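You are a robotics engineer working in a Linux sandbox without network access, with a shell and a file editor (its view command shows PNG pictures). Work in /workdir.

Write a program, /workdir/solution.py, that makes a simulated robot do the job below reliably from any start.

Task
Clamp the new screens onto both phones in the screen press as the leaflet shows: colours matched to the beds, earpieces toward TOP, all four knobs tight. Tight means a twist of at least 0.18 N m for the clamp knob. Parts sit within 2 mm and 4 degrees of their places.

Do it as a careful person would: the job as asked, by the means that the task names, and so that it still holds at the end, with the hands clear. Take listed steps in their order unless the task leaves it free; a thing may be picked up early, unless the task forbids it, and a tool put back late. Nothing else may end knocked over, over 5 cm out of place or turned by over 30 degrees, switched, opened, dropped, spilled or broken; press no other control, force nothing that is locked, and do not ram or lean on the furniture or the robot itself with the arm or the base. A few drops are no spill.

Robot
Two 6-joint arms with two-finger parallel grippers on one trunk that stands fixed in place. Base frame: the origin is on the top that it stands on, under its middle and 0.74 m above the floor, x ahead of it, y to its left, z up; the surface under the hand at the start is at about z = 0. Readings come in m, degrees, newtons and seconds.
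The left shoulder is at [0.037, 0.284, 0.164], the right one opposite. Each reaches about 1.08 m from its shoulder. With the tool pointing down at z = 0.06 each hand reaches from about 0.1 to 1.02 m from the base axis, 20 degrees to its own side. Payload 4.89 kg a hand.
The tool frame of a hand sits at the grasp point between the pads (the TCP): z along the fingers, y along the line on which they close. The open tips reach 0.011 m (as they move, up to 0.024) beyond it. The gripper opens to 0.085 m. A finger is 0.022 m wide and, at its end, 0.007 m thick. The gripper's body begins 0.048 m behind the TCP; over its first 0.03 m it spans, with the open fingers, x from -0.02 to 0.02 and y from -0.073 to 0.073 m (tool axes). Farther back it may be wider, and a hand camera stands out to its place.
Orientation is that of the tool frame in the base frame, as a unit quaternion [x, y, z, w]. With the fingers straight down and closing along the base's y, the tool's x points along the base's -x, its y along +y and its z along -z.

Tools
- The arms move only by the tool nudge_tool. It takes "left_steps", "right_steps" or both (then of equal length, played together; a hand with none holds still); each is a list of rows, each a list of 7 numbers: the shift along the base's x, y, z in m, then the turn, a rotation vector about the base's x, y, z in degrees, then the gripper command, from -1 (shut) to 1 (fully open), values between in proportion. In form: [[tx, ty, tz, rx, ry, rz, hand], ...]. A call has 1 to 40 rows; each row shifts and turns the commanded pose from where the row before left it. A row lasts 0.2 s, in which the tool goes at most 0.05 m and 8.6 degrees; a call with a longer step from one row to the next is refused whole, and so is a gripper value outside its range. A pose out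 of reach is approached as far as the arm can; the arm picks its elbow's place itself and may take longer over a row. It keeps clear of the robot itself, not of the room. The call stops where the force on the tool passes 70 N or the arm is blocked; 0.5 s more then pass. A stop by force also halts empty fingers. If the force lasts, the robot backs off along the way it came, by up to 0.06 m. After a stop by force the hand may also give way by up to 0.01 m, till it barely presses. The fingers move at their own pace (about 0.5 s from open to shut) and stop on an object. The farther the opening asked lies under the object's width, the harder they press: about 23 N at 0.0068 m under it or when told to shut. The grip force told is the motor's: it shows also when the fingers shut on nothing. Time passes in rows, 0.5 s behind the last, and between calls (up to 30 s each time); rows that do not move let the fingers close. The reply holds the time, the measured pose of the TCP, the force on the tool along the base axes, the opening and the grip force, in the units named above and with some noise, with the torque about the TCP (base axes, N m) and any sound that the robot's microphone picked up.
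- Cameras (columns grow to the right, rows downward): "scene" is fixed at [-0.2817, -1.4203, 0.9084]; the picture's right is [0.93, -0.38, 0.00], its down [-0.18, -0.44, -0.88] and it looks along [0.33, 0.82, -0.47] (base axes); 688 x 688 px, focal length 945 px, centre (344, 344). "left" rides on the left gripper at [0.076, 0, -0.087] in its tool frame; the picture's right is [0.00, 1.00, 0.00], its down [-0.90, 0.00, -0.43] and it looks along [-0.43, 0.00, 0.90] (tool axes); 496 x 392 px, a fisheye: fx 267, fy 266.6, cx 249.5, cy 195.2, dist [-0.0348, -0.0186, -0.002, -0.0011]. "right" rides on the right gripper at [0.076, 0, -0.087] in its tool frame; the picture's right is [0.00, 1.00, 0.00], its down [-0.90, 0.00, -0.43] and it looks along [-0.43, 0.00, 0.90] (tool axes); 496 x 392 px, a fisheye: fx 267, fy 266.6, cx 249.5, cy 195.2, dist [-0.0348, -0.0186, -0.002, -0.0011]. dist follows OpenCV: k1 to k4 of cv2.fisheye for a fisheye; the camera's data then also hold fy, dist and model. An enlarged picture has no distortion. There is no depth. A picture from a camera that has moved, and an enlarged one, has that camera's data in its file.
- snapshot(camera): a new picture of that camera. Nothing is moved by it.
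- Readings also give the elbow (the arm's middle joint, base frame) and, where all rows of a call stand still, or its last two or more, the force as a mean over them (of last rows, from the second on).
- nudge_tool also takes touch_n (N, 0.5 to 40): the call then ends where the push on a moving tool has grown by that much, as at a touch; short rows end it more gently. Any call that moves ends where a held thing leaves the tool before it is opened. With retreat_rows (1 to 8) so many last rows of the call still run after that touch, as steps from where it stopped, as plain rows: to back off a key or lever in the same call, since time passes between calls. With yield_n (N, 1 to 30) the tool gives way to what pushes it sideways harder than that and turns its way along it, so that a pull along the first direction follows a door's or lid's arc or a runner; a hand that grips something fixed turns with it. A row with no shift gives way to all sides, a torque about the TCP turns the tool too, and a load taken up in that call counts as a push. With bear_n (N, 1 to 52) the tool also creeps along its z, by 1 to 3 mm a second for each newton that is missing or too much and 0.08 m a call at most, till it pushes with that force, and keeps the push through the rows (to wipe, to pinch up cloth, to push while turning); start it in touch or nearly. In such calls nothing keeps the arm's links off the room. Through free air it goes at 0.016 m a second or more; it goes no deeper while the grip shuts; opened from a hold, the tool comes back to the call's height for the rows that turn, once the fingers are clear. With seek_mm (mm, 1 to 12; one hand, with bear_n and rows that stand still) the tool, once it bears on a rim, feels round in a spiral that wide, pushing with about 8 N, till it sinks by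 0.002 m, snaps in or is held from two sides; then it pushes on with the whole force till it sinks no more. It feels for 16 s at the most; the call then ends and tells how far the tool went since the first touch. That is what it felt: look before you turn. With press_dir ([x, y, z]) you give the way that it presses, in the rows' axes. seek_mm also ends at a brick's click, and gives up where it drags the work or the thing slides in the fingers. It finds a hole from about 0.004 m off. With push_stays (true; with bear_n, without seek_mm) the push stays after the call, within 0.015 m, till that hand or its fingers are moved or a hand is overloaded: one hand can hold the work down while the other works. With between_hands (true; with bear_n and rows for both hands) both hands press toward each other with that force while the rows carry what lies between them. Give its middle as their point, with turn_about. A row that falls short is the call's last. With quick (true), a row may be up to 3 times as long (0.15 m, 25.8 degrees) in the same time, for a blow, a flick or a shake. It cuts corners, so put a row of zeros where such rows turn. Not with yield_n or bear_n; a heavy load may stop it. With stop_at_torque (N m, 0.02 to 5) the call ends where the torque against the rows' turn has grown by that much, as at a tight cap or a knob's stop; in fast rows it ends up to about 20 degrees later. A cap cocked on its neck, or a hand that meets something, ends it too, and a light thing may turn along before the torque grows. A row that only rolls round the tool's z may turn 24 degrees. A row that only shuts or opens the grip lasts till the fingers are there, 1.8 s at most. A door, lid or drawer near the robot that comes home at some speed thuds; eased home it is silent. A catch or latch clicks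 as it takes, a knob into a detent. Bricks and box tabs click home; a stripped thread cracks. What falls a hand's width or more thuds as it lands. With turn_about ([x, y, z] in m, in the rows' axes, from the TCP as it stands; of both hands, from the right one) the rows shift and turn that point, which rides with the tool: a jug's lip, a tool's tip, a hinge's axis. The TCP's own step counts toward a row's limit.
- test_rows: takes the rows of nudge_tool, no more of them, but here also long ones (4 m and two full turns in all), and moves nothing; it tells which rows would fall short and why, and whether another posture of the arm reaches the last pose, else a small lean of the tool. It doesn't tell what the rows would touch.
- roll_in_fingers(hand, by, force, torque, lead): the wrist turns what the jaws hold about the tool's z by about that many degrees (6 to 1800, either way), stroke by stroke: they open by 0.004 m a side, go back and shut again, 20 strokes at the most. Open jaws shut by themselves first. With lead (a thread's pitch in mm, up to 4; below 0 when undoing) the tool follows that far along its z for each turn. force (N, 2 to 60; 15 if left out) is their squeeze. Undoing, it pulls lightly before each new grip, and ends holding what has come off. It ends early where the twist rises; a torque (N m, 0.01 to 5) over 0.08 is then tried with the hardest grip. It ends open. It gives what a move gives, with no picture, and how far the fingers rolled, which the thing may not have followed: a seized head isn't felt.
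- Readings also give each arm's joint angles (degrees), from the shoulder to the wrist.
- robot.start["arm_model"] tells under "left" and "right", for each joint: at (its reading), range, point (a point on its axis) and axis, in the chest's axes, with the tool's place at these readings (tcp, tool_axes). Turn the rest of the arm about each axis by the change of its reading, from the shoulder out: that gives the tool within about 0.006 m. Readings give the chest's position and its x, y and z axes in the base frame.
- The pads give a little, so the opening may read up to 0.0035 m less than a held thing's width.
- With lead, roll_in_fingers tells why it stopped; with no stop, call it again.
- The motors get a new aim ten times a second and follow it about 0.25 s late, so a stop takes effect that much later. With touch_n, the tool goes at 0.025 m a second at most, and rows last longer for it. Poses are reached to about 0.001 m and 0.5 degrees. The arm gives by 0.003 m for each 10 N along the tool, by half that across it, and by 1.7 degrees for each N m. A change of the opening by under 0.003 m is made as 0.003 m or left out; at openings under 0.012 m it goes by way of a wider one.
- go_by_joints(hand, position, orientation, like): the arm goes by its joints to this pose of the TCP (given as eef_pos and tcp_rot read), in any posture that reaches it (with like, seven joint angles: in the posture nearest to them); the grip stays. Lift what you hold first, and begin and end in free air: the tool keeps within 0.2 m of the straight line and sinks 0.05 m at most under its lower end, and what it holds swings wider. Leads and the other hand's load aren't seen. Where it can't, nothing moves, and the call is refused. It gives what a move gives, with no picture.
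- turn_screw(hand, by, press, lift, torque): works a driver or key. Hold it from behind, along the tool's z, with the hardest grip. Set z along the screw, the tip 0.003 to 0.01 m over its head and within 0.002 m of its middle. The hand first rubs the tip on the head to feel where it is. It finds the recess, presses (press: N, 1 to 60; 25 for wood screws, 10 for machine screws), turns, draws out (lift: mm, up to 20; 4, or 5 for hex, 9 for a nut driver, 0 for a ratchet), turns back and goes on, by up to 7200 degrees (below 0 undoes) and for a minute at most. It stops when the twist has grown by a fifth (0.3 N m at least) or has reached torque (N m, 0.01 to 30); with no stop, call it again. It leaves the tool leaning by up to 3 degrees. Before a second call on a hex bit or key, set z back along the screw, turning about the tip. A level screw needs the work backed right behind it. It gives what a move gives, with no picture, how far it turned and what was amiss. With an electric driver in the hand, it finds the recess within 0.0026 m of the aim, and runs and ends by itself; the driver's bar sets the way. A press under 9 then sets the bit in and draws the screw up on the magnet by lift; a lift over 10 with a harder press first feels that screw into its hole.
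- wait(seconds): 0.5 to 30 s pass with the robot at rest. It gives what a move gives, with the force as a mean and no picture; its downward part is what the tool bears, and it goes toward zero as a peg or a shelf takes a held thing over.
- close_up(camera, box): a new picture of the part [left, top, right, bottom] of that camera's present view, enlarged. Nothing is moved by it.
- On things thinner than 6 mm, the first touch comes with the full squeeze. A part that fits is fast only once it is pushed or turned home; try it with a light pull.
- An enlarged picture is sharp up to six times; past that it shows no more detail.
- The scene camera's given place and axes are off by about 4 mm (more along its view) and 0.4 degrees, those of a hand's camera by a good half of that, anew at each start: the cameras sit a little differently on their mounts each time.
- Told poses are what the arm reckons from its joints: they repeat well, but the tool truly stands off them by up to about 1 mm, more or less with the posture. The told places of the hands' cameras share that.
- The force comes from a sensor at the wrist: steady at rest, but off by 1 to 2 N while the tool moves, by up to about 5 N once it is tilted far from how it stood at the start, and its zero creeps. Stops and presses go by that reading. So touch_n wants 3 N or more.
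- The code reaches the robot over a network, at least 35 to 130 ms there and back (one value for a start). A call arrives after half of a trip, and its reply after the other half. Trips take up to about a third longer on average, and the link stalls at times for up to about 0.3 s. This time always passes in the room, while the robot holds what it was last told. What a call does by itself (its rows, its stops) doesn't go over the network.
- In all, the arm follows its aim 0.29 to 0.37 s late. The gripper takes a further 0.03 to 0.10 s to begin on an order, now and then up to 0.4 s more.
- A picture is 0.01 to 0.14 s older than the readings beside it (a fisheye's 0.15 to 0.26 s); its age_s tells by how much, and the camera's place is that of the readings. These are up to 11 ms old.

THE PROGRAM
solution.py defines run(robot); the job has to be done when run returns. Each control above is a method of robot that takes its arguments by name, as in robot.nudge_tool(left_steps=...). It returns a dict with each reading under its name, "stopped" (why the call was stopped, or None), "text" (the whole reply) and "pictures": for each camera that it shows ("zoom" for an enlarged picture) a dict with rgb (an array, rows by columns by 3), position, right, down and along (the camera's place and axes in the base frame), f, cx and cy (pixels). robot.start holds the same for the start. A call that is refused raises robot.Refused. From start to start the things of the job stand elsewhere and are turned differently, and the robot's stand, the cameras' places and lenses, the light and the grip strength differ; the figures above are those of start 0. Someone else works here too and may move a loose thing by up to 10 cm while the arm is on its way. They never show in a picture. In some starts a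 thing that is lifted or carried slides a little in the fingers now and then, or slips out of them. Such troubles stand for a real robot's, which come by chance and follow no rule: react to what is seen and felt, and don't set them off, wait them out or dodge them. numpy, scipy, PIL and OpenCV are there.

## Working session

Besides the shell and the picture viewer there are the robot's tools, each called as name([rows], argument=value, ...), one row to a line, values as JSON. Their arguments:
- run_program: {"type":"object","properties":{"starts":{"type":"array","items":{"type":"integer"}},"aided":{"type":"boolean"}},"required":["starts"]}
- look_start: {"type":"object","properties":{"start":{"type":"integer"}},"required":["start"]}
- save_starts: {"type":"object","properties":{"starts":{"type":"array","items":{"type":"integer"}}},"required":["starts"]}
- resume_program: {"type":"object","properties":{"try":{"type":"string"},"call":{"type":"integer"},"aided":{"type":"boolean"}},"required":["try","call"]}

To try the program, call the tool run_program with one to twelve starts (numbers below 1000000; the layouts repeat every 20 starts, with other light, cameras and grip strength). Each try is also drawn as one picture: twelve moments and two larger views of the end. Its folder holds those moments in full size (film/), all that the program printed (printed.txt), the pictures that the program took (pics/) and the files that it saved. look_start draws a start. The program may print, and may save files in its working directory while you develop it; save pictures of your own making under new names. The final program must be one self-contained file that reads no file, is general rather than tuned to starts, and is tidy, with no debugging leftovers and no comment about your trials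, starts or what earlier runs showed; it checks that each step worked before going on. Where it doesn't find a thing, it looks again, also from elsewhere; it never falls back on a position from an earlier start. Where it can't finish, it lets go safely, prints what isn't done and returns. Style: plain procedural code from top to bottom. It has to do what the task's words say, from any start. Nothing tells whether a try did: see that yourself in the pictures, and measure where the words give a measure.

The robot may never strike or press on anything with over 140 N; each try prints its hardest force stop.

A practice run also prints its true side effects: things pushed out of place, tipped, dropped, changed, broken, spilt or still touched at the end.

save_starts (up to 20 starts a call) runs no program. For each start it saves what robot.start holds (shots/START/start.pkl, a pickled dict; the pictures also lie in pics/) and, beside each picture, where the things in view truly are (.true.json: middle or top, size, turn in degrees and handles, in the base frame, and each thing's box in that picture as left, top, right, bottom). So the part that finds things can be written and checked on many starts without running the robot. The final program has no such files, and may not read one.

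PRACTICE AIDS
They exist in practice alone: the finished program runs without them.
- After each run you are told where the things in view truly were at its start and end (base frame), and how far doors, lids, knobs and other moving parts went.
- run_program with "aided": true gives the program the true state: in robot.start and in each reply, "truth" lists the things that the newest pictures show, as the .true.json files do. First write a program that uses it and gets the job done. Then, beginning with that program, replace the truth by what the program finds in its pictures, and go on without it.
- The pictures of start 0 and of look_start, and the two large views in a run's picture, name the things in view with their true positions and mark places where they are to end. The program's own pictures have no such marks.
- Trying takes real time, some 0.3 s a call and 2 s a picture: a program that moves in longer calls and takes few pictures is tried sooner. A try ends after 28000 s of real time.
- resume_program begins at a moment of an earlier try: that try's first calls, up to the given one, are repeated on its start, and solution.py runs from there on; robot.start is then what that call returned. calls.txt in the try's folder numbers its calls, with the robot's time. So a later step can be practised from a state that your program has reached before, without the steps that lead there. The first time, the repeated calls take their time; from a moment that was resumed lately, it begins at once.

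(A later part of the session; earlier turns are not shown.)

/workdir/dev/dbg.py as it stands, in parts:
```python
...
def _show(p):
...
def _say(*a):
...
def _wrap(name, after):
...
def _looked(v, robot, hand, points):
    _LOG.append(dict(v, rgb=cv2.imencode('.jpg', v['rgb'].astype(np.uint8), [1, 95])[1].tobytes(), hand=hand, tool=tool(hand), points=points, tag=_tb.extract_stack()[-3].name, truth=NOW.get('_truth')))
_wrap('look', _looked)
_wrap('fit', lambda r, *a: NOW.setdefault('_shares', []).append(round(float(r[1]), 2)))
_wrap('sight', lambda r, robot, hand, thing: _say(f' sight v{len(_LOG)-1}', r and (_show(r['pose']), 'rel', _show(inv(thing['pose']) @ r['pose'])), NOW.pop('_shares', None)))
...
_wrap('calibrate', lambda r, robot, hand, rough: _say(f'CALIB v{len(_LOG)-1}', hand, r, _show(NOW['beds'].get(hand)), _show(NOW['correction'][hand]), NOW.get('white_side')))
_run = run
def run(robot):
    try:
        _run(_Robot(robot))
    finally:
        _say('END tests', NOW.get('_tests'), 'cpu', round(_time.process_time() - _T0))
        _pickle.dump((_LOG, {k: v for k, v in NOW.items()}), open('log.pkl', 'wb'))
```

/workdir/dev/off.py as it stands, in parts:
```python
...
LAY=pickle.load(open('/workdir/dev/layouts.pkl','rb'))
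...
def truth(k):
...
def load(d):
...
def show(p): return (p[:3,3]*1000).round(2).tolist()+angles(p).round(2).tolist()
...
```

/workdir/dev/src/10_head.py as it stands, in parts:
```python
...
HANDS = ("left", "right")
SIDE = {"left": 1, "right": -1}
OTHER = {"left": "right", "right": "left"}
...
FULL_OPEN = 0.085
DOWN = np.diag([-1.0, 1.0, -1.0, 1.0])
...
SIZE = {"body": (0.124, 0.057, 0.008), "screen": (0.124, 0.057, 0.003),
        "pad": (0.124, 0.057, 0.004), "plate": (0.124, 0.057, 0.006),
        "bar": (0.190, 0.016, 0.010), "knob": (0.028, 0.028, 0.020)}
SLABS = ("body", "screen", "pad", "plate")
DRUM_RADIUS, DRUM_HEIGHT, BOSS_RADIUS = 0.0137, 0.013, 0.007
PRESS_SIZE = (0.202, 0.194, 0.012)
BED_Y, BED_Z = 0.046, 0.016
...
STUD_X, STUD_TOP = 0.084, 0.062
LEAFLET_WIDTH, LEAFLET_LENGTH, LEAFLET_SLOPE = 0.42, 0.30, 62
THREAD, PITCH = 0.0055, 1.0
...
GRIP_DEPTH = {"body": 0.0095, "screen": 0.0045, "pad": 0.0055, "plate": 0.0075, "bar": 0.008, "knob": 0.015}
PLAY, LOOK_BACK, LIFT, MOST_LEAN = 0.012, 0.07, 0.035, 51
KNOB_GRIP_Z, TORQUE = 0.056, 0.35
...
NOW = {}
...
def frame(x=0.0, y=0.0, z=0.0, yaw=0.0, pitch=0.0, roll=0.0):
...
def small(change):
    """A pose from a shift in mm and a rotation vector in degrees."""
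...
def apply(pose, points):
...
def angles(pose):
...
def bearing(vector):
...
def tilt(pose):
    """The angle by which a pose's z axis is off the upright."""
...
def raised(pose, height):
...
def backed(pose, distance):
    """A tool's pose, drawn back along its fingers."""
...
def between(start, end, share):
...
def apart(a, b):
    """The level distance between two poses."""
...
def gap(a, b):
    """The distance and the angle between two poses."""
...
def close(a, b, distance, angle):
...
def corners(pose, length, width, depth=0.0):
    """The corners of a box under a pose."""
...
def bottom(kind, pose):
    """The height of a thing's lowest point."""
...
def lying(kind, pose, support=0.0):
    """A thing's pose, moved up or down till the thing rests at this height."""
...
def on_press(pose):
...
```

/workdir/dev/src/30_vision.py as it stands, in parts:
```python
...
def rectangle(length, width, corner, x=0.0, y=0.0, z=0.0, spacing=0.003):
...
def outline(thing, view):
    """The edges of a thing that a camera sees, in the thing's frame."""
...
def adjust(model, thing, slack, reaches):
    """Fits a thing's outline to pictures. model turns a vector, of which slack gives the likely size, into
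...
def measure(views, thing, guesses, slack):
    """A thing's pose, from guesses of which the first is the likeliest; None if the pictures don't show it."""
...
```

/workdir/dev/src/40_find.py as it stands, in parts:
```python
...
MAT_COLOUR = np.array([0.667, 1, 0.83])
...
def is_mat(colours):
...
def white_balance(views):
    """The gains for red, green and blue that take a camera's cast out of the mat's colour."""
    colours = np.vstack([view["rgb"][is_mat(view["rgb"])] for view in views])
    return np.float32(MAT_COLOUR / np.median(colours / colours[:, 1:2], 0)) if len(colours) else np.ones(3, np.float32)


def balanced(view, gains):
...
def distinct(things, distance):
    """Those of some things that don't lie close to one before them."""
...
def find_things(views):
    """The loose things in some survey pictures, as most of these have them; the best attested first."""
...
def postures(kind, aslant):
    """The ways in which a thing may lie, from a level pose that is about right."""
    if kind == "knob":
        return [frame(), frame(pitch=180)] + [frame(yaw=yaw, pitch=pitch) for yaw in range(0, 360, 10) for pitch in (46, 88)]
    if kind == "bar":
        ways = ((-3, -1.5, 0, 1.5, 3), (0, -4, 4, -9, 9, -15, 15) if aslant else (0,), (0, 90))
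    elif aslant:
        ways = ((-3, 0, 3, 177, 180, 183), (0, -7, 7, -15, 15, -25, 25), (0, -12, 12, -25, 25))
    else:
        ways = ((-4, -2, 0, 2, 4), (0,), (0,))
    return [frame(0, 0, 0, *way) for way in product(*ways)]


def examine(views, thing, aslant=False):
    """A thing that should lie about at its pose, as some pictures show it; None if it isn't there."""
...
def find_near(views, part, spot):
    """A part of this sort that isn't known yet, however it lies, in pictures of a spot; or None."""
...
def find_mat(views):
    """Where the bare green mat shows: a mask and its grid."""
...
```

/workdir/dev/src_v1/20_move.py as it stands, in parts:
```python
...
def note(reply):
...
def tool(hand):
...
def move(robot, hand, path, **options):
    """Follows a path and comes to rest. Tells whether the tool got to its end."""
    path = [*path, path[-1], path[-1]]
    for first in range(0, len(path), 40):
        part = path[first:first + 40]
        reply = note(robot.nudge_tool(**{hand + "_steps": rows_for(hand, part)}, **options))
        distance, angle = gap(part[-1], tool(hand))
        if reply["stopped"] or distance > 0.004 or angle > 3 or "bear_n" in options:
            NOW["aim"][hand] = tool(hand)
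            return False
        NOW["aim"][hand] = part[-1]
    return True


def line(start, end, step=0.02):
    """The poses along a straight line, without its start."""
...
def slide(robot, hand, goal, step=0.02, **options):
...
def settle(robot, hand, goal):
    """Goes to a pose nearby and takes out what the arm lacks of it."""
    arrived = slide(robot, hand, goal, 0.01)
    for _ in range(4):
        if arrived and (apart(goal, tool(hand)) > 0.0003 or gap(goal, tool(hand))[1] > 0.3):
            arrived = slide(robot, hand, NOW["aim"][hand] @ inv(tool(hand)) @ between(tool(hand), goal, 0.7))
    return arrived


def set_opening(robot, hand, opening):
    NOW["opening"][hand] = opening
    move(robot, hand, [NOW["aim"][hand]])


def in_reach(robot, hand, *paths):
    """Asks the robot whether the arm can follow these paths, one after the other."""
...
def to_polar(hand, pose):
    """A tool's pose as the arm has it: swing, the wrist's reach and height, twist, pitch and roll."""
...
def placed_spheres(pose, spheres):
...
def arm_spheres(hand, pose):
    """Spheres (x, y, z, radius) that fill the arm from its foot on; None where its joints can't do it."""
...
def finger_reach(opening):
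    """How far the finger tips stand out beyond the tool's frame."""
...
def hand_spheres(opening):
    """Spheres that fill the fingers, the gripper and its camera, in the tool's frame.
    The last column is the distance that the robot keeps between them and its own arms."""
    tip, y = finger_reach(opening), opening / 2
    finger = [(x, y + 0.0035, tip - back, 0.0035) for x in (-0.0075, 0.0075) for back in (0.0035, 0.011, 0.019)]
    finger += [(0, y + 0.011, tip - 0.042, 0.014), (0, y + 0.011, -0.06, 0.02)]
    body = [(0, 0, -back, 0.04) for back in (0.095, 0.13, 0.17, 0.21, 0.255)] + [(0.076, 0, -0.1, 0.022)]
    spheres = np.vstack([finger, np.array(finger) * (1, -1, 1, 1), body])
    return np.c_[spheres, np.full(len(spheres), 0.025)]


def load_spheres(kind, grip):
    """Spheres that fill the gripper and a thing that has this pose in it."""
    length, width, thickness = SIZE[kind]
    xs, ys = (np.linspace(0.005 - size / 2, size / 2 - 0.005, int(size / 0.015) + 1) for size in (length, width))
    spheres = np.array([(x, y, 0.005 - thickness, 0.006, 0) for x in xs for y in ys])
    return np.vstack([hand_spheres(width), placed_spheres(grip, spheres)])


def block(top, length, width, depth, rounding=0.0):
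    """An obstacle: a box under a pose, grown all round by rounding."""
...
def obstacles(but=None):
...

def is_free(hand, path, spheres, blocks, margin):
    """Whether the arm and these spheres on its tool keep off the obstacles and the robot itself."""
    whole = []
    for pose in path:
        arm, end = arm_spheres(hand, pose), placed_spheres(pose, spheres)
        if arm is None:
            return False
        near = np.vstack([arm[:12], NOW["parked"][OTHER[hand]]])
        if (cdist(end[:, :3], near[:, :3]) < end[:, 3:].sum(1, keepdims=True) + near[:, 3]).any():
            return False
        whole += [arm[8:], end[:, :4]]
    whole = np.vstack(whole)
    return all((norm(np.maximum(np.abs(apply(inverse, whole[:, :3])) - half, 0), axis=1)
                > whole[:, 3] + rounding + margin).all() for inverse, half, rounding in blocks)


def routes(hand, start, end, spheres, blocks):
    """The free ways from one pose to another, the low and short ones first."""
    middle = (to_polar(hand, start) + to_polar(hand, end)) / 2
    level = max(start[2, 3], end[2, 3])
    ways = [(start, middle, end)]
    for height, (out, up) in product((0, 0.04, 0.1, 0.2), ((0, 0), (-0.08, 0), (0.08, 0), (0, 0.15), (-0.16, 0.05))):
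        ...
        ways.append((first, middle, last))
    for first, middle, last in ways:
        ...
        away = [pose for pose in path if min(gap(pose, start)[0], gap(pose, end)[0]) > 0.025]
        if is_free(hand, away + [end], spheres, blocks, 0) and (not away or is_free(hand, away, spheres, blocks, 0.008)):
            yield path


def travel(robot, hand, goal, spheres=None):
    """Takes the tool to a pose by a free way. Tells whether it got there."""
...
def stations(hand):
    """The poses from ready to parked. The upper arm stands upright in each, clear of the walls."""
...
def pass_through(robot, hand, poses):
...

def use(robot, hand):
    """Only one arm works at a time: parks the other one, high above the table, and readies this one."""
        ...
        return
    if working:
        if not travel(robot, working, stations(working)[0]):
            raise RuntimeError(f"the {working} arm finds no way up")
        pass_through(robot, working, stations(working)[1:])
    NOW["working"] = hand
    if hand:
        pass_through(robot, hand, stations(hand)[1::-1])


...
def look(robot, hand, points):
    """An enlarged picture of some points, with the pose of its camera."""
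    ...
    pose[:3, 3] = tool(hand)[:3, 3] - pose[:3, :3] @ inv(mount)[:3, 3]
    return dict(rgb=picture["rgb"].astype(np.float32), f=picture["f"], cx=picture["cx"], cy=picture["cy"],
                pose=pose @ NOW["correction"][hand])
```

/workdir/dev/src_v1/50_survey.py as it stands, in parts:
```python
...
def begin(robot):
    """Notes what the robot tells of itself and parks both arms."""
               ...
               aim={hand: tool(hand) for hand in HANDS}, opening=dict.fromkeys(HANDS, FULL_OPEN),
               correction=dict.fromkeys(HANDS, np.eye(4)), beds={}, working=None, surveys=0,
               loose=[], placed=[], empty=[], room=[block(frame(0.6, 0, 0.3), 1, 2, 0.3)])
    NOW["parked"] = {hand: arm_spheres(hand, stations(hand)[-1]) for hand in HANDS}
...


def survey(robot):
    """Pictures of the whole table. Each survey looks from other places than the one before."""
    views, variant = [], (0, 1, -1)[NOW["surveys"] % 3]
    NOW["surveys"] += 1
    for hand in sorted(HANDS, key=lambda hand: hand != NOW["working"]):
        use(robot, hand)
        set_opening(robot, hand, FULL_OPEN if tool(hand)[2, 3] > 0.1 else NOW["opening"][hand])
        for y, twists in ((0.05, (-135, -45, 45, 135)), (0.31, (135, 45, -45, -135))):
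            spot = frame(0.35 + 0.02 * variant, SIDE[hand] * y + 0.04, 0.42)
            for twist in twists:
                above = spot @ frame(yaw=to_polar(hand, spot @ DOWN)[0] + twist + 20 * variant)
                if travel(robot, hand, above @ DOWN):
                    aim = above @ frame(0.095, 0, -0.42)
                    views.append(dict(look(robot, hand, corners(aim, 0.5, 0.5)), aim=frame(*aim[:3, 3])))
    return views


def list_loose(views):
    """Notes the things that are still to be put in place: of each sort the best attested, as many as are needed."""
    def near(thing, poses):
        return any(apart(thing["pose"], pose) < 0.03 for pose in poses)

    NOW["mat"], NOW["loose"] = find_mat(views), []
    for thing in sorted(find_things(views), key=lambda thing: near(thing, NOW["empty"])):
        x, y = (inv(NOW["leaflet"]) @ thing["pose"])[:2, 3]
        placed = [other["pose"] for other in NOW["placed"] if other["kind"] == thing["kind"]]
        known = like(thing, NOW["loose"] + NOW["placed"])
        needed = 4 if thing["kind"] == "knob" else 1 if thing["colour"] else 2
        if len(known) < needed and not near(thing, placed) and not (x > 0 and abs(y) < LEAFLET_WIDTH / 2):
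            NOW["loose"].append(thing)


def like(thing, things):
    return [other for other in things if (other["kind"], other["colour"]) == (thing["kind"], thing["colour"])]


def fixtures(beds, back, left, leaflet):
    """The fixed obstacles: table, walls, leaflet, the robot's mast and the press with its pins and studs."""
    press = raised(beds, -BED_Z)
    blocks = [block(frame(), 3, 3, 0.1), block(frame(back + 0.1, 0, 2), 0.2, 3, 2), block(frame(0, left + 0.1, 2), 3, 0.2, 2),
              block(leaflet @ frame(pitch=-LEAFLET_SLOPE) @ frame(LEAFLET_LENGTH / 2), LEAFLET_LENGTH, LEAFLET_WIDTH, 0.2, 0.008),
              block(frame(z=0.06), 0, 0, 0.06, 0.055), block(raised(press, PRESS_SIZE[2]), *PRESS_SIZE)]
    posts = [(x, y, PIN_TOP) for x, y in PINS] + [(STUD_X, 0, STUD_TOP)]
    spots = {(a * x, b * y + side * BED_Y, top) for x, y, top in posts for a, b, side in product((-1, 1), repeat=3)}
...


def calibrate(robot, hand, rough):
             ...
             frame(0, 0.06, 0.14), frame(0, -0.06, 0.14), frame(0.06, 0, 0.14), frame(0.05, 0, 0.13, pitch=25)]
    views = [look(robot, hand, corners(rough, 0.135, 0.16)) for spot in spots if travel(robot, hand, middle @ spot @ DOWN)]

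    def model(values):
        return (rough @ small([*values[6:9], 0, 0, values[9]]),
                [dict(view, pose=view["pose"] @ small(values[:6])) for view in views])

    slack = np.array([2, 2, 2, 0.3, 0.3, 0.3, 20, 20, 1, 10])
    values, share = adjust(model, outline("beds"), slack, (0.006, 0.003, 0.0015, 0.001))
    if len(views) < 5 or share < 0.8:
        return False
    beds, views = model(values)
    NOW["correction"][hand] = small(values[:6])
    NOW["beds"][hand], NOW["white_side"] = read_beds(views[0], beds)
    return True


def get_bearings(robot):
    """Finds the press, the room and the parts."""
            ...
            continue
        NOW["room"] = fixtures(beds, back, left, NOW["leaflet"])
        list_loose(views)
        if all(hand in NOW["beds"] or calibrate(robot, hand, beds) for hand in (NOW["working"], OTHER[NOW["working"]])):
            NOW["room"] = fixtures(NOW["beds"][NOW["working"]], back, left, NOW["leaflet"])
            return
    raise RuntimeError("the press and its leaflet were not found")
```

```bash
cd /workdir; python3 - <<'E'
p='dev/src/40_find.py'; s=open(p).read()
s=s.replace("for pitch in (46, 88)]","for pitch in (46, 90)]")
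open(p,'w').write(s)

p='dev/src/20_move.py'; s=open(p).read()
def rep(a,b):
    global s
    assert s.count(a)==1,(a,s.count(a)); s=s.replace(a,b)
s='\n'+s if not s.startswith('\n\n') else s
rep('''        distance, angle = gap(part[-1], tool(hand))
        if reply["stopped"] or distance > 0.004 or angle > 3 or "bear_n" in options:
''','''        if reply["stopped"] or "bear_n" in options or not close(part[-1], tool(hand), 0.004, 3):
''')
rep('''    """Goes to a pose nearby and takes out what the arm lacks of it."""''','''    """Goes to a pose nearby and takes out what the arm lacks of it. Tells whether the tool is there."""''')
rep('''between(tool(hand), goal, 0.7))
    return arrived
''','''between(tool(hand), goal, 0.7))
    return arrived and close(goal, tool(hand), 0.0015, 1.5)
''')
rep('''    NOW["opening"][hand] = opening
    move(robot, hand, [NOW["aim"][hand]])
''','''    if NOW["opening"][hand] != opening:
        NOW["opening"][hand] = opening
        move(robot, hand, [NOW["aim"][hand]])
''')
rep("for x in (-0.0075, 0.0075) for back in (0.0035, 0.011, 0.019)]","for x in (-0.0075, 0, 0.0075) for back in (0.0035, 0.011, 0.019, 0.026)]")
rep('''def load_spheres(kind, grip):
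    """Spheres that fill the gripper and a thing that has this pose in it."""
    length, width, thickness = SIZE[kind]
    xs, ys = (np.linspace(0.005 - size / 2, size / 2 - 0.005, int(size / 0.015) + 1) for size in (length, width))
    spheres = np.array([(x, y, 0.005 - thickness, 0.006, 0) for x in xs for y in ys])
    return np.vstack([hand_spheres(width), placed_spheres(grip, spheres)])
''','''def span(kind, grip):
    """How wide a thing is between the fingers when it has this pose in the tool's frame."""
    return SIZE[kind][2] if kind == "bar" and abs(grip[1, 2]) > 0.7 else SIZE[kind][1]


def load_spheres(kind, grip):
    """Spheres that fill the gripper and a thing that has this pose in it."""
    length, width, thickness = SIZE[kind]
    xs, ys = (np.linspace(0.005 - size / 2, size / 2 - 0.005, int(size / 0.015) + 1) for size in (length, width))
    spheres = np.array([(x, y, 0.005 - thickness, 0.006, 0) for x in xs for y in ys])
    if kind == "knob":
        spheres = np.array([(0, 0, -thickness / 2, width / 2, 0)])
    return np.vstack([hand_spheres(span(kind, grip)), placed_spheres(grip, spheres)])
''')
rep('''def is_free(hand''','''def keeps_off(spheres, blocks, margin):
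    return all((norm(np.maximum(np.abs(apply(inverse, spheres[:, :3])) - half, 0), axis=1)
                > spheres[:, 3] + rounding + margin).all() for inverse, half, rounding in blocks)


def is_free(hand''')
rep('''    whole = np.vstack(whole)
    return all((norm(np.maximum(np.abs(apply(inverse, whole[:, :3])) - half, 0), axis=1)
                > whole[:, 3] + rounding + margin).all() for inverse, half, rounding in blocks)
''','''    return not whole or keeps_off(np.vstack(whole), blocks, margin)
''')
rep('''    middle = (to_polar(hand, start) + to_polar(hand, end)) / 2
    level =''','''    if not is_free(hand, [end], spheres, blocks, 0):
        return
    middle = (to_polar(hand, start) + to_polar(hand, end)) / 2
    level =''')
rep('''        if is_free(hand, away + [end], spheres, blocks, 0) and (not away or is_free(hand, away, spheres, blocks, 0.008)):
''','''        if is_free(hand, away, spheres, blocks, 0.008):
''')
rep('''    if working:
        if not travel(robot, working, stations(working)[0]):
            raise RuntimeError(f"the {working} arm finds no way up")
''','''    if working:
        if not rise(robot, working):
            raise RuntimeError(f"the {working} arm finds no way up")
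''')
rep('''def use(robot, hand):''','''def rise(robot, hand):
    """Takes the working arm up to its ready pose, if need be by first drawing back along the fingers."""
    for _ in range(3):
        if travel(robot, hand, stations(hand)[0]):
            return True
        slide(robot, hand, backed(NOW["aim"][hand], 0.03), touch_n=8)
    return False


def use(robot, hand):''')
rep('''    if hand:
        pass_through(robot, hand, stations(hand)[1::-1])''','''    pass_through(robot, hand, stations(hand)[1::-1])''')
rep('''    return dict(rgb=picture["rgb"].astype(np.float32), f=picture["f"], cx=picture["cx"], cy=picture["cy"],
                pose=pose @ NOW["correction"][hand])
''','''    view = dict(rgb=picture["rgb"], f=picture["f"], cx=picture["cx"], cy=picture["cy"], pose=pose @ NOW["correction"][hand])
    return balanced(view, NOW["gains"][hand])
''')
open(p,'w').write(s)

p='dev/src/50_survey.py'; s=open(p).read()
s='\n'+s
rep('''beds={}, working=None, surveys=0,
               loose=[], placed=[], empty=[], room=''','''gains=dict.fromkeys(HANDS, np.ones(3, np.float32)),
               beds={}, working=None, surveys=0, loose=[], placed=[], missed=[], failed=[],
               room=''')
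old=s[s.index('def survey'):s.index('def fixtures')]
rep(old,'''def survey(robot):
    """Pictures of the whole table. Each survey looks from other places than the one before."""
    views, variant = [], (0, 1, -1)[NOW["surveys"] % 3]
    NOW["surveys"] += 1
    for hand in sorted(HANDS, key=lambda hand: hand != NOW["working"]):
        use(robot, hand)
        if rise(robot, hand):
            set_opening(robot, hand, FULL_OPEN)
        own = []
        for y, twists in ((0.05, (-135, -45, 45, 135)), (0.31, (135, 45, -45, -135))):
            spot = frame(0.35 + 0.02 * variant, SIDE[hand] * y + 0.04, 0.42)
            for twist in twists:
                above = spot @ frame(yaw=to_polar(hand, spot @ DOWN)[0] + twist + 20 * variant)
                if travel(robot, hand, above @ DOWN):
                    aim = above @ frame(0.095, 0, -0.42)
                    own.append(dict(look(robot, hand, corners(aim, 0.55, 0.55)), aim=frame(*aim[:3, 3])))
        gains = white_balance(own)
        NOW["gains"][hand] = NOW["gains"][hand] * gains
        views += [balanced(view, gains) for view in own]
    return views


def list_loose(views):
    """Adds to the loose things that are known: of each sort the best attested, as many as are needed."""
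    def near(thing, poses):
        return any(apart(thing["pose"], pose) < 0.03 for pose in poses)

    NOW["mat"] = find_mat(views)
    for thing in sorted(find_things(views), key=lambda thing: near(thing, NOW["missed"])):
        x, y = (inv(NOW["leaflet"]) @ thing["pose"])[:2, 3]
        printed = x > 0 and abs(y) < LEAFLET_WIDTH / 2
        known = [other["pose"] for other in like(thing, NOW["loose"] + NOW["placed"])]
        needed = 4 if thing["kind"] == "knob" else 1 if thing["colour"] else 2
        if len(known) < needed and not (near(thing, known) or printed or on_press(thing["pose"])):
            NOW["loose"].append(thing)


def look_near(robot, part, spot):
    """Looks for a part round a spot, from several sides, and notes it if it is found."""
    middle = frame(*spot[:2, 3], 0.02)
    for hand in (NOW["working"], OTHER[NOW["working"]]):
        use(robot, hand)
        views, swing = [], to_polar(hand, middle @ DOWN)[0]
        for lean, twist in product((-10, -35, 35), (-135, -45, 45, 135, 90, 0, -90)):
            pose = middle @ frame(yaw=swing + twist, pitch=lean) @ frame(0.03, 0, 0.22) @ DOWN
            if len(views) < 4 and travel(robot, hand, pose):
                set_opening(robot, hand, FULL_OPEN)
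                views.append(look(robot, hand, corners(middle, 0.3, 0.3)))
        if len(views) > 1:
            NOW["loose"] += filter(None, [find_near(views, part, spot)])
            return


''')
rep('''def fixtures(beds, back, left, leaflet):
    """The fixed obstacles: table, walls, leaflet, the robot's mast and the press with its pins and studs."""
    press = raised(beds, -BED_Z)
    blocks = [block(frame(), 3, 3, 0.1), block(frame(back + 0.1, 0, 2), 0.2, 3, 2), block(frame(0, left + 0.1, 2), 3, 0.2, 2),
              block(leaflet @ frame(pitch=-LEAFLET_SLOPE) @ frame(LEAFLET_LENGTH / 2), LEAFLET_LENGTH, LEAFLET_WIDTH, 0.2, 0.008),
              block(frame(z=0.06), 0, 0, 0.06, 0.055), block(raised(press, PRESS_SIZE[2]), *PRESS_SIZE)]
''','''def fixtures(back, left):
    """The fixed obstacles: table, walls, leaflet, the robot's mast and the press with its pins and studs."""
    press, sheet = NOW["press"], NOW["leaflet"] @ frame(pitch=-LEAFLET_SLOPE) @ frame(LEAFLET_LENGTH / 2)
    blocks = [block(frame(z=-0.003), 3, 3, 0.1), block(frame(back + 0.1, 0, 2), 0.2, 3, 2),
              block(frame(0, left + 0.1, 2), 3, 0.2, 2), block(sheet, LEAFLET_LENGTH, LEAFLET_WIDTH, 0.2, 0.008),
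              block(frame(z=0.06), 0, 0, 0.06, 0.055), block(raised(press, PRESS_SIZE[2]), *PRESS_SIZE)]
''')
rep('''    values, share = adjust(model, outline("beds"), slack, (0.006, 0.003, 0.0015, 0.001))
    if len(views) < 5 or share < 0.8:
        return False
    beds, views = model(values)
    NOW["correction"][hand] = small(values[:6])
''','''    values, hits, misses = adjust(model, dict(kind="beds", colour=None), slack, (0.006, 0.003, 0.0015, 0.001))
    if hits < 4 * misses:
        return False
    beds, views = model(values)
    NOW["correction"][hand] = small(values[:6])
''')
rep('''if travel(robot, hand, middle @ spot @ DOWN)]

''','''if travel(robot, hand, middle @ spot @ DOWN)]
    if len(views) < 5:
        return False

''')
rep('''        NOW["room"] = fixtures(beds, back, left, NOW["leaflet"])
        list_loose''','''        NOW["press"] = raised(beds, -BED_Z)
        NOW["room"] = fixtures(back, left)
        list_loose''')
rep('''            NOW["room"] = fixtures(NOW["beds"][NOW["working"]], back, left, NOW["leaflet"])
''','''            NOW["press"] = raised(NOW["beds"][NOW["working"]], -BED_Z)
            NOW["room"] = fixtures(back, left)
''')
open(p,'w').write(s)

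p='dev/src/40_find.py'; s=open(p).read()
rep('''    colours = np.vstack([view["rgb"][is_mat(view["rgb"])] for view in views])
    return np.float32(MAT_COLOUR / np.median(colours / colours[:, 1:2], 0)) if len(colours) else np.ones(3, np.float32)
''','''    colours = np.vstack([MAT_COLOUR] + [view["rgb"][is_mat(view["rgb"])] for view in views])
    return np.float32(MAT_COLOUR / np.median(colours / colours[:, 1:2], 0))
''')
open(p,'w').write(s)
E
cat > dev/src/60_job.py <<'E'


# ---------------------------------------------------------------- choosing a hold

def upper_face(thing):
    """Where to grip a thing as it lies: a frame on top of it, and how far below that the finger tips go."""
    kind, pose = thing["kind"], thing["pose"]
    if kind == "knob":
        top = raised(frame(*apply(pose, (0, 0, -DRUM_HEIGHT / 2)), bearing(pose[:, 2])), DRUM_HEIGHT / 2)
        return top, min(GRIP_DEPTH[kind], top[2, 3] - bottom(kind, pose) - 0.001)
    if kind == "bar" and tilt(pose) > 45:
        return pose @ frame(0, SIZE[kind][1] / 2, -SIZE[kind][2] / 2, roll=-90), GRIP_DEPTH[kind] / 2
    return pose, min(GRIP_DEPTH[kind], max(pose[2, 3] - 0.0005, SIZE[kind][2] - 0.0005))


def holds(thing):
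    """The ways to hold a thing, each with a cost: the tool's pose in the thing's frame. The tool may lean
    about the line on which the fingers close, to reach what lies close to an arm's foot or has fallen over."""
    kind, (top, depth) = thing["kind"], upper_face(thing)
    turns = range(0, 360, 30) if kind == "knob" and abs(tilt(thing["pose"]) - 90) > 80 else (0, 180)
    offsets = {"knob": (0,), "bar": (0, 20, -20, 45, -45, 60, -60)}.get(kind, (0, 12, -12, 24, -24, 42, -42))
    corner = 0.004 if kind == "knob" else 0.008
    for turn, lean, offset in product(turns, (0, 15, -15, 30, -30, 45, -45), offsets):
        tip = frame(offset / 1000 - corner * np.sign(lean), 0, 0.011 * abs(np.sin(np.radians(lean))) - depth, pitch=lean)
        hold = inv(thing["pose"]) @ top @ frame(yaw=turn) @ tip @ frame(z=finger_reach(SIZE[kind][1])) @ DOWN
        yield np.hypot(lean, tilt(hold @ DOWN)) / 14 + (lean < 0) + abs(offset) / 8, hold


def alike(kind, pose):
    """The poses in which a thing lies just as it does in this one."""
    turns = {"body": (0,), "screen": (0,), "knob": range(0, 360, 30)}.get(kind, (0, 180))
    return [pose @ frame(yaw=turn) for turn in turns]


def spare_places(thing, posture):
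    """Poses on the bare mat, in easy reach and near a thing, where it can be set down for a new grip."""
    kind, near = thing["kind"], thing["pose"]
    mat, (origin, step, _) = NOW["mat"]
    footprint = rectangle(SIZE[kind][0] + 0.02, SIZE[kind][1] + 0.04, 0, spacing=0.008)[:, 0]
    footprint = np.vstack([footprint, footprint / 2, footprint / 5])
    heading, blocks, places = bearing(near[:, 2 if kind == "knob" else 0]), obstacles(but=thing), []
    for turn in (0, -45, 45, -90, 90, -135, 135, 180):
        spots = [frame(x, y, 0.012, heading + turn) for x in np.arange(0.15, 0.55, 0.025) for y in np.arange(-0.4, 0.55, 0.025)]
        bare = []
        for spot in sorted(spots, key=lambda spot: apart(spot, near)):
            points = apply(spot, footprint)
            columns, rows, _ = np.rint((points - origin) / step).astype(int).T
            if (mat[rows, columns].all() and all(apart(spot, frame(*base)) > 0.22 for base in NOW["base"].values())
                    and keeps_off(np.c_[points, np.zeros(len(points))], blocks, 0.012)):
                bare.append(dict(pose=lying(kind, spot @ posture)))
        places += [(apart(spot["pose"], near) + abs(turn) / 1000, spot["pose"]) for spot in distinct(bare, 0.07)[:3]]
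    return [place for _, place in sorted(places, key=lambda place: place[0])]


def hovering(kind, place):
    """A thing's pose above its place, clear of the studs if that is on the press."""
    return lying(kind, place, STUD_TOP + 0.015 if on_press(place) else LIFT)


def lifted(thing, hold):
    """The tool's pose once it has lifted a thing: back the way it came, or straight up from between the pins."""
    return (raised if on_press(thing["pose"]) else backed)(thing["pose"] @ hold, LIFT)


def open_fingers(kind, hold):
    return hand_spheres(span(kind, inv(hold)) + PLAY)


def plan_fetch(hand, thing, hold):
    """The free path on which the open fingers come down round a thing, and a little farther; or None."""
    gripped = thing["pose"] @ hold
    path = line(backed(gripped, LOOK_BACK + 0.02), backed(gripped, 0.02)) + line(backed(gripped, 0.02), gripped, 0.005)
    free = is_free(hand, path[::-1], open_fingers(thing["kind"], hold), obstacles(but=thing), 0)
    return path + [backed(gripped, -0.004)] if free else None


def can_seat(hand, kind, hold, place, blocks, margin):
    """Whether the shut fingers can come down to a place, and the open ones leave it."""
    seated = place @ hold
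    return (is_free(hand, line(backed(seated, LIFT), seated, 0.007)[::-1], open_fingers(kind, hold), blocks, margin)
            and is_free(hand, line(hovering(kind, place) @ hold, seated, 0.007),
                        hand_spheres(span(kind, inv(hold))), blocks, margin - 0.001))


def plan_carry(hand, thing, hold, place):
    """A free path on which a gripped thing gets to a place; or None."""
    kind, blocks = thing["kind"], obstacles(but=thing)
    if not can_seat(hand, kind, hold, place, blocks, 0):
        return None
    above = hovering(kind, place) @ hold
    carry = next(routes(hand, lifted(thing, hold), above, load_spheres(kind, inv(hold)), blocks), None)
    return carry and carry + line(above, raised(place @ hold, -0.003))


def choose_hold(robot, thing, places):
    """The easiest hand, hold and place that the robot can do, with that hand ready; or None.
    places gives for each hand the poses that would do."""
    options = []
    for hand, (cost, hold) in product(HANDS, holds(thing)):
        gripped = thing["pose"] @ hold
        out, _, twist = to_polar(hand, gripped)[1:4]
        cost += 3 * sum(other == hand and close(pose, gripped, 0.008, 10) for other, pose in NOW["failed"])
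        options.append((cost + 0.5 * (hand != NOW["working"]) + (out > 0.8) + abs(twist) / 300, hand, hold))
    for _, hand, hold in sorted(options, key=lambda option: option[0]):
        fetch = plan_fetch(hand, thing, hold)
        for place in places[hand] if fetch else []:
            carry = tilt(place @ hold @ DOWN) < MOST_LEAN and plan_carry(hand, thing, hold, place)
            if not carry:
                continue
            use(robot, hand)
            set_opening(robot, hand, span(thing["kind"], inv(hold)) + PLAY)
            approach = next(routes(hand, NOW["aim"][hand], fetch[0], open_fingers(thing["kind"], hold), obstacles()), None)
            if not (approach and in_reach(robot, hand, approach, fetch)):
                break
            if in_reach(robot, hand, approach, fetch, carry):
                return hand, hold, place
    return None


def plan_shift(robot, thing, goal):
    """A hand, hold and place for a thing: its goal, else the mat for a new grip. A bar that lies on its
    side is set down aslant, to fall flat; a knob that lies upside down is first put on its side."""
    kind = thing["kind"]
    goals = {hand: sorted(alike(kind, NOW["beds"][hand] @ goal), key=lambda place: gap(thing["pose"], place)[1])
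             for hand in HANDS}
    choice = choose_hold(robot, thing, goals)
    for posture in [frame()] + {"bar": [frame(roll=42)], "knob": [frame(pitch=90)]}.get(kind, []):
        choice = choice or choose_hold(robot, thing, dict.fromkeys(HANDS, spare_places(thing, posture)))
    return choice


# ---------------------------------------------------------------- picking up and putting down

def holding(hand):
    return NOW["opening"][hand] == 0 and abs(NOW[hand + "_grip_width"] - NOW["span"]) < 0.004


def let_go(robot, hand):
    """Opens the fingers and draws them back."""
    set_opening(robot, hand, NOW["span"] + PLAY)
    slide(robot, hand, backed(NOW["aim"][hand], LIFT), 0.01)


def look_at(robot, hand, kind, pose):
    length, width, thickness = SIZE[kind]
    return look(robot, hand, corners(pose, length + 0.04, width + 0.04, thickness))


def sight(robot, hand, thing, gripped):
    """A thing that should lie about here, seen from two places behind the tool's pose; or None."""
    views = []
    for spots in ([frame(0, side * 0.04, -0.11) for side in (1, -1)], [frame(z=-LOOK_BACK)]):
        if any(travel(robot, hand, gripped @ spot) for spot in spots):
            views.append(look_at(robot, hand, thing["kind"], thing["pose"]))
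    return examine(views, thing) if views else None


def measure_grip(robot, hand, thing):
    """Notes how a held thing sits in the fingers, where it may slide and tip. Tells whether it sits as before."""
    view, before = look_at(robot, hand, thing["kind"], tool(hand) @ NOW["grip"]), DOWN @ NOW["grip"]
    pads = frame(z=0.004 - finger_reach(NOW["span"]))
    guesses = [pads @ frame(z=-sunk, pitch=tip) @ inv(pads) @ before
               for sunk in (0, 0.003, 0.006, 0.01) for tip in sorted(range(-40, 41, 4), key=abs)]
    pose = measure([dict(view, pose=DOWN @ inv(tool(hand)) @ view["pose"])], thing, guesses, (5, 1, 2, 1, 3, 1))
    if pose is None:
        return True
    NOW["grip"] = DOWN @ pose
    return close(before, pose, 0.004, 4)


def grip(robot, hand, gripped):
    """Comes down along the open fingers, feeling for anything in their way, and shuts them. Tells whether they hold."""
    if settle(robot, hand, backed(gripped, 0.022)):
        arrived = slide(robot, hand, backed(NOW["aim"][hand], -0.022), 0.004, touch_n=5)
        if close(tool(hand), gripped, 0.0035, 3):
            if not arrived:
                slide(robot, hand, backed(NOW["aim"][hand], 0.0015))
            set_opening(robot, hand, 0)
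    if not holding(hand):
        let_go(robot, hand)
    return holding(hand)


def pick(robot, hand, thing, hold):
    """Grips a thing and lifts it. Tells whether the fingers got hold of it."""
    gripped, fetch = thing["pose"] @ hold, plan_fetch(hand, thing, hold)
    NOW["span"] = span(thing["kind"], inv(hold))
    if not (fetch and travel(robot, hand, fetch[0]) and in_reach(robot, hand, fetch) and grip(robot, hand, gripped)):
        return False
    NOW["grip"] = inv(tool(hand)) @ thing["pose"]
    slide(robot, hand, lifted(thing, hold), 0.008)
    return True


def lower(robot, hand, kind, place):
    """Lowers a held thing till it touches. Tells whether it got down to its place."""
    seated = place @ inv(NOW["grip"])
    allowed = 0.012 if not on_press(place) else 0.0025 if kind in SLABS else 0.004
    if not settle(robot, hand, raised(seated, 0.028)):
        return False
    slide(robot, hand, raised(NOW["aim"][hand], -0.031), 0.002, touch_n=4)
    if kind == "knob" and on_press(place) and holding(hand) and tool(hand)[2, 3] - seated[2, 3] > allowed:
        move(robot, hand, [NOW["aim"][hand]] * 6, bear_n=8, seek_mm=4, press_dir=[0, 0, -1])
    return holding(hand) and tool(hand)[2, 3] - seated[2, 3] < allowed


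def put(robot, hand, thing, place):
    """Carries a held thing to a place and lets go of it once it is seated there. Tells whether it did."""
    kind, above = thing["kind"], hovering(thing["kind"], place)
    for x, y in [(0, 0)] * 3 + [(0.7, 0), (-0.7, 0), (0, 0.7), (0, -0.7)] * on_press(place):
        if not (holding(hand) and travel(robot, hand, above @ inv(NOW["grip"]), load_spheres(kind, NOW["grip"]))):
            return False
        if not (measure_grip(robot, hand, thing) and holding(hand)):
            continue
        if not can_seat(hand, kind, inv(NOW["grip"]), place, obstacles(), -0.002):
            return False
        if lower(robot, hand, kind, place @ small([x, y, 0, 0, 0, 0])):
            let_go(robot, hand)
            return True
        slide(robot, hand, above @ inv(NOW["grip"]), 0.008)
    return False


def set_aside(robot, hand, thing):
    """Puts a held thing that won't go to its place down on the mat, level or else as it hangs.
    Gives the place where it should now be."""
    held = dict(thing, pose=tool(hand) @ NOW["grip"])
    for posture in (frame(), frame(0, 0, 0, 0, *angles(held["pose"])[1:])):
        for place in spare_places(held, posture):
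            if not holding(hand):
                return tool(hand) @ NOW["grip"]
            if tilt(place @ inv(NOW["grip"]) @ DOWN) < MOST_LEAN and put(robot, hand, thing, place):
                return place
    raise RuntimeError(f"there is no room to put down a {thing['kind']}")


def lies_at(thing, place):
    """Whether a thing lies in its place, well within what is allowed."""
    pose = thing["pose"]
    return (apart(pose, place) < 0.0015 and abs(pose[2, 3] - place[2, 3]) < max(0.0025, SIZE[thing["kind"]][2] / 2)
            and min(gap(pose, turned)[1] for turned in alike(thing["kind"], place)) < 2.5)


def forget(thing):
    NOW["loose"] = [other for other in NOW["loose"] if other is not thing]


def shift(robot, thing, goal):
    """One attempt to take a loose thing to its goal, a pose in the frame of the beds.
    Gives the thing as it was last seen, or None, and the spot where it should be."""
    choice = plan_shift(robot, thing, goal)
    if not choice:
        return None, thing["pose"]
    hand, hold, place = choice
    seen = sight(robot, hand, thing, thing["pose"] @ hold)
    forget(thing)
    if not (seen and close(seen["pose"], thing["pose"], 0.04, 20)):
        return seen, thing["pose"]
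    if not pick(robot, hand, seen, hold):
        NOW["failed"].append((hand, seen["pose"] @ hold))
        return seen, seen["pose"]
    if not put(robot, hand, seen, place):
        NOW["failed"].append((hand, seen["pose"] @ hold))
        return None, set_aside(robot, hand, seen) if holding(hand) else tool(hand) @ NOW["grip"]
    if thing["kind"] == "knob" and on_press(place):
        return run_down(robot, goal) and dict(thing, pose=NOW["beds"][NOW["working"]] @ goal), place
    return sight(robot, hand, dict(thing, pose=place), tool(hand) @ frame(z=LIFT)), place


def bring(robot, part):
    """Takes a part to its goal. What isn't where it should be is looked for round there, then all over the table."""
    for _ in range(16):
        place = NOW["beds"][NOW["working"]] @ part["goal"]
        thing = min(like(part, NOW["loose"]), key=lambda thing: apart(thing["pose"], place), default=None)
        if thing is None:
            list_loose(survey(robot))
            if not like(part, NOW["loose"]):
                look_near(robot, part, place)
        elif lies_at(thing, place):
            forget(thing)
            NOW["placed"].append(dict(part, pose=place))
            return
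        else:
            seen, spot = shift(robot, thing, part["goal"])
            forget(thing)
            if seen:
                NOW["loose"].append(seen)
            else:
                NOW["missed"].append(spot)
                look_near(robot, part, spot)
    raise RuntimeError(f"a {part['kind']} could not be brought to its place")


# ---------------------------------------------------------------- the knobs

def grip_knob(robot, goal):
    """Grips the knob on a stud from straight above. Gives the hand that holds it, or None."""
    NOW["span"] = SIZE["knob"][1]
    for hand in (NOW["working"], OTHER[NOW["working"]]):
        use(robot, hand)
        stud = frame(*(NOW["beds"][hand] @ goal)[:2, 3], KNOB_GRIP_Z + finger_reach(NOW["span"]))
        gripped = stud @ frame(yaw=to_polar(hand, stud @ DOWN)[0] + 80) @ DOWN
        if travel(robot, hand, raised(gripped, 0.04)):
            set_opening(robot, hand, NOW["span"] + PLAY)
            if grip(robot, hand, gripped):
                return hand
    return None


def roll(robot, hand, angle, torque):
    """Turns the gripped knob down its thread. Tells whether its twist rose to the torque first."""
    reply = note(robot.roll_in_fingers(hand=hand, by=angle, force=15, torque=torque, lead=PITCH))
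    NOW["aim"][hand], NOW["opening"][hand] = tool(hand), NOW[hand + "_grip_width"]
    return "twist" in (reply["stopped"] or "")


def run_down(robot, goal):
    """Screws a knob down to just above the bar, so that the bar stays level. Tells whether the knob is there."""
    hand = grip_knob(robot, goal)
    if hand:
        for _ in range(2):
            if roll(robot, hand, 900, 0.08):
                break
        let_go(robot, hand)
    return bool(hand)


def tighten(robot, knobs):
    """Goes round the knobs, up to half a turn each, till all have stood the full twist in two rounds running."""
    firm = []
    for _, knob in product(range(18), knobs):
        hand = grip_knob(robot, knob["goal"])
        if not hand:
            raise RuntimeError("a knob could not be gripped")
        firm.append(roll(robot, hand, 180, TORQUE))
        let_go(robot, hand)
        if sum(firm[-2 * len(knobs):]) == 2 * len(knobs):
            return
    raise RuntimeError("a knob does not get tight")


# ---------------------------------------------------------------- the job

def list_parts():
    """The parts in the leaflet's order, each with its goal in the frame of the beds."""
    parts, top = [], 0.0
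    for kind, (_, _, thickness) in SIZE.items():
        top += thickness + (THREAD if kind == "knob" else 0)
        for side, x in product((1, -1), (-STUD_X, STUD_X) if kind == "knob" else (0,)):
            colour = ("white" if side == NOW["white_side"] else "black") if kind in ("body", "screen") else None
            parts.append(dict(kind=kind, colour=colour, goal=frame(x, side * BED_Y, top)))
    return parts


def give_up(robot):
    """Sets down what the working hand holds, right where it is, and lifts the hand."""
    hand = NOW["working"]
    if hand and holding(hand):
        slide(robot, hand, raised(NOW["aim"][hand], 0.02 - tool(hand)[2, 3]), 0.004, touch_n=4)
        let_go(robot, hand)
    if hand:
        rise(robot, hand)


def run(robot):
    try:
        begin(robot)
        get_bearings(robot)
        parts = list_parts()
        for part in parts:
            bring(robot, part)
        tighten(robot, parts[-4:])
        rise(robot, NOW["working"])
        print("Both screens are clamped and all four knobs are tight.")
    except (RuntimeError, robot.Refused) as reason:
        missing = [kind for kind in SIZE if sum(part["kind"] == kind for part in NOW["placed"]) < (4 if kind == "knob" else 2)]
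        print(f"Not done: {reason}. The knobs are not tight. Still to be put in place: {', '.join(missing) or 'nothing'}.")
        give_up(robot)
E
python3 - <<'E'
p='/workdir/dev/dbg.py'; s=open(p).read()
a=s.index("_wrap('fit'"); b=s.index("_run = run")
s=s[:a]+'''_wrap('adjust', lambda r, *a: NOW.setdefault('_shares', []).append((int(r[1] - r[2]), round(float(r[1] / (r[1] + r[2])), 2))))
def _sh():
    s = NOW.pop('_shares', [])
    return s and (s[0], max(s))
_wrap('sight', lambda r, robot, hand, thing, g: _say(f' sight v{len(_LOG)-1}', r and (_show(r['pose']), 'rel', _show(inv(thing['pose']) @ r['pose'])), _sh()))
_mg = measure_grip
def measure_grip(robot, hand, thing):
    g = NOW['grip']; r = _mg(robot, hand, thing)
    _say(f' grip v{len(_LOG)-1}', r, 'UNSEEN' if g is NOW['grip'] else _show(inv(g) @ NOW['grip']), _sh()); return r
_wrap('plan_shift', lambda r, robot, thing, *a: _say('CHOOSE', thing['kind'], thing['colour'], _show(thing['pose']), r and (r[0], _show(r[1] @ DOWN), _show(r[2])), 'cpu', round(_time.process_time() - _T0)))
_wrap('travel', lambda r, robot, hand, goal, *a: r or _say(' travel failed', hand, _show(goal @ DOWN), 'at', _show(tool(hand) @ DOWN)))
_wrap('settle', lambda r, robot, hand, goal: r or _say(' settle failed', _show(inv(goal) @ tool(hand))))
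_wrap('pick', lambda r, robot, hand, *a: _say(' pick', r, NOW[hand + '_grip_width']))
_wrap('lower', lambda r, robot, hand, kind, place: _say(' lower', r, ((tool(hand) @ NOW['grip'] - place)[:3, 3] * 1000).round(1), round(gap(tool(hand) @ NOW['grip'], place)[1], 2)))
_wrap('put', lambda r, robot, hand, *a: r or _say(' PUT FAILED', holding(hand), _show(tool(hand) @ NOW['grip'])))
_wrap('bring', lambda r, *a: _say('DONE'))
_wrap('find_near', lambda r, views, part, spot: _say(f'NEAR v{len(_LOG)-1}', len(views), part['kind'], _show(spot), '->', r and _show(r['pose']), len(NOW.get('_shares', [])), _sh()))
_wrap('list_loose', lambda r, *a: _say(f'LOOSE v{len(_LOG)-1}', ' '.join(f"{t['kind']}({t['pose'][0,3]:.3f},{t['pose'][1,3]:.3f},v{t.get('votes', 0):.1f})" for t in NOW['loose'])))
_wrap('find_room', lambda r, *a: _say('ROOM', round(r[0], 3), round(r[1], 3), _show(r[2])))
_wrap('calibrate', lambda r, robot, hand, rough: _say(f'CALIB v{len(_LOG)-1}', hand, r, _show(NOW['beds'].get(hand)), _show(NOW['correction'][hand]), NOW.get('white_side'), _sh()))
import copy as _copy
_STATES = {}
_br = bring
def bring(robot, part):
    _STATES[NOW.get('_calls', 0)] = _copy.deepcopy({k: v for k, v in NOW.items() if k not in ('lens', 'mat', '_truth')})
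    _br(robot, part)
'''+s[b:]
s=s.replace("{k: v for k, v in NOW.items()})","dict(NOW, _states=_STATES))").replace("tag=_tb.extract_stack()[-3].name","tag=[f.name for f in _tb.extract_stack()[:-2] if f.name not in ('look_at', '<listcomp>')][-1]")
open(p,'w').write(s)
E
cat > dev/t8.py <<'E'
from off import *
from multiprocessing import Pool
R=pickle.load(open('dev/rooms.pkl','rb'))
def use(robot,hand): NOW['working']=hand; NOW['aim'][hand]=stations(hand)[0]
import off; off.use=use; off.in_reach=lambda *a: True; off.set_opening=lambda *a: None
def one(k):
    b,back,left,lf=R[k]
    NOW.update(base={'left':np.array([.06,.42]),'right':np.array([.06,-.42])},aim={},working='left',placed=[],white_side=1,beds={h:b for h in HANDS},failed=[],press=raised(b,-BED_Z),leaflet=lf)
    NOW['parked']={h:arm_spheres(h,stations(h)[-1]) for h in HANDS}
    use(None,'left'); NOW['room']=fixtures(back,left); NOW['loose']=truth(k); s='';t0=time.time()
    for part in list_parts():
        kind,colour,goal=part['kind'],part['colour'],part['goal']
        if not like(part,NOW['loose']): continue
        th=min([t for t in NOW['loose'] if (t['kind'],t['colour'])==(kind,colour)],key=lambda t:apart(t['pose'],b@goal))
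        if kind=='knob': th['pose']=frame(*th['pose'][:3,3])
        c=choose_hold(None,th,{h:alike(kind,b@goal) for h in HANDS})
        if c is None: s+=f" {kind}:NONE{th['pose'][:2,3]}"
        else:
            a=angles(c[1]@DOWN); s+=' '+c[0][0]+('' if abs(a[1])<1 and (kind=='knob' or abs(c[1][0,3])<0.005) else f"({kind} {a[1]:.0f} {c[1][0,3]*1000:.0f})")
        NOW['loose']=[t for t in NOW['loose'] if t is not th]; NOW['placed'].append(dict(th,pose=b@goal))
    return f'{k} {s} {time.time()-t0:.0f}s'
with Pool(2) as p:
    for r in p.imap(one,list(map(int,sys.argv[1:])) or range(20)): print(r,flush=True)
E
dev/build.sh dbg; python3 dev/t8.py
```

```text
1391 solution.py
0  r r r r r r l l bar:NONE[0.396 0.247] r l l l l 2s
1  r r r r r r l l l(bar 15 2) r l l l r 1s
2  l l r r r r r r l r r l r l 2s
3  r r r l l l l l l r(bar 15 2) l r l l(knob 15 2) 6s
4  l l r r r r l l l l r l r r 1s
5  l l r r r r l l l r l(knob 15 2) l r l 1s
6  l l l(screen 15 -3) l l l l l l(bar 30 4) l l l l r 2s
7  r r r r r r r r l r r r l 1s
8  r r r r r r l l l l l(knob 15 1) l r l 2s
9  l l r l l l l l l(bar 15 2) l l r r r 1s
10  r r r r r r l l l(bar 30 -4) r l l l r 1s
11  r r r r r r l l l r l l l r 1s
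12  r r r l l l l l l(bar 15 2) l l(knob 15 2) l l(knob 30 7) l 2s
13  l l l(screen 15 -3) l l l l l l r r l l l 1s
14  r r r r r r l l l l l l r l 1s
15  r r r r l l l l l l l l l r 2s
16  r r r r r r l l l l l l l r 1s
17  r r r r r r l l l l l r r l 2s
18  r r r r r r l l l l l l l r 1s
19  l l l l l l l r l r r r r l(knob 15 1) 5s
```

```bash
cd /workdir; cat > dev/t18.py <<'E'
from off import *
R=pickle.load(open('dev/rooms.pkl','rb'))
b,back,left,lf=R[0]
NOW.update(base={'left':np.array([.06,.42]),'right':np.array([.06,-.42])},aim={},working='left',placed=[],white_side=1,beds={h:b for h in HANDS},failed=[],press=raised(b,-BED_Z),leaflet=lf)
NOW['parked']={h:arm_spheres(h,stations(h)[-1]) for h in HANDS}
NOW['room']=fixtures(back,left); NOW['loose']=[t for t in truth(0) if t['kind'] in('bar','knob')]
th=[t for t in NOW['loose'] if t['kind']=='bar' and t['pose'][1,3]>0][0]
print(show(b),show(th['pose']),show(inv(b)@th['pose']))
for h in HANDS:
    print(h,[ (round(float(c),1)) for c,hold in holds(th) if plan_fetch(h,th,hold)])
print([ (t['name'],t['centre'],t['yaw'],t.get('size')) for t in LAY[0] if 'rest' in t['name'] or 'press' in t['name'].split()])
E
python3 dev/t18.py; wc -l dev/src/*
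```

```text
[368.53, 137.2, 16.0, -2.0, 0.0, 0.0] [396.0, 247.0, 10.0, -179.0, 0.0, 0.0] [23.62, 110.69, -6.0, -177.0, 0.0, 0.0]
left []
right []
[('press leaflet', [0.63, 0.08, 0.133], -91.0, [0.42, 0.193, 0.265]), ('ribbed screen rest', [0.293, 0.371, 0.006], -94.0, [0.176, 0.296, 0.011])]
  152 dev/src/10_head.py
  265 dev/src/20_move.py
  207 dev/src/30_vision.py
  194 dev/src/40_find.py
  125 dev/src/50_survey.py
  378 dev/src/60_job.py
 1321 total
```

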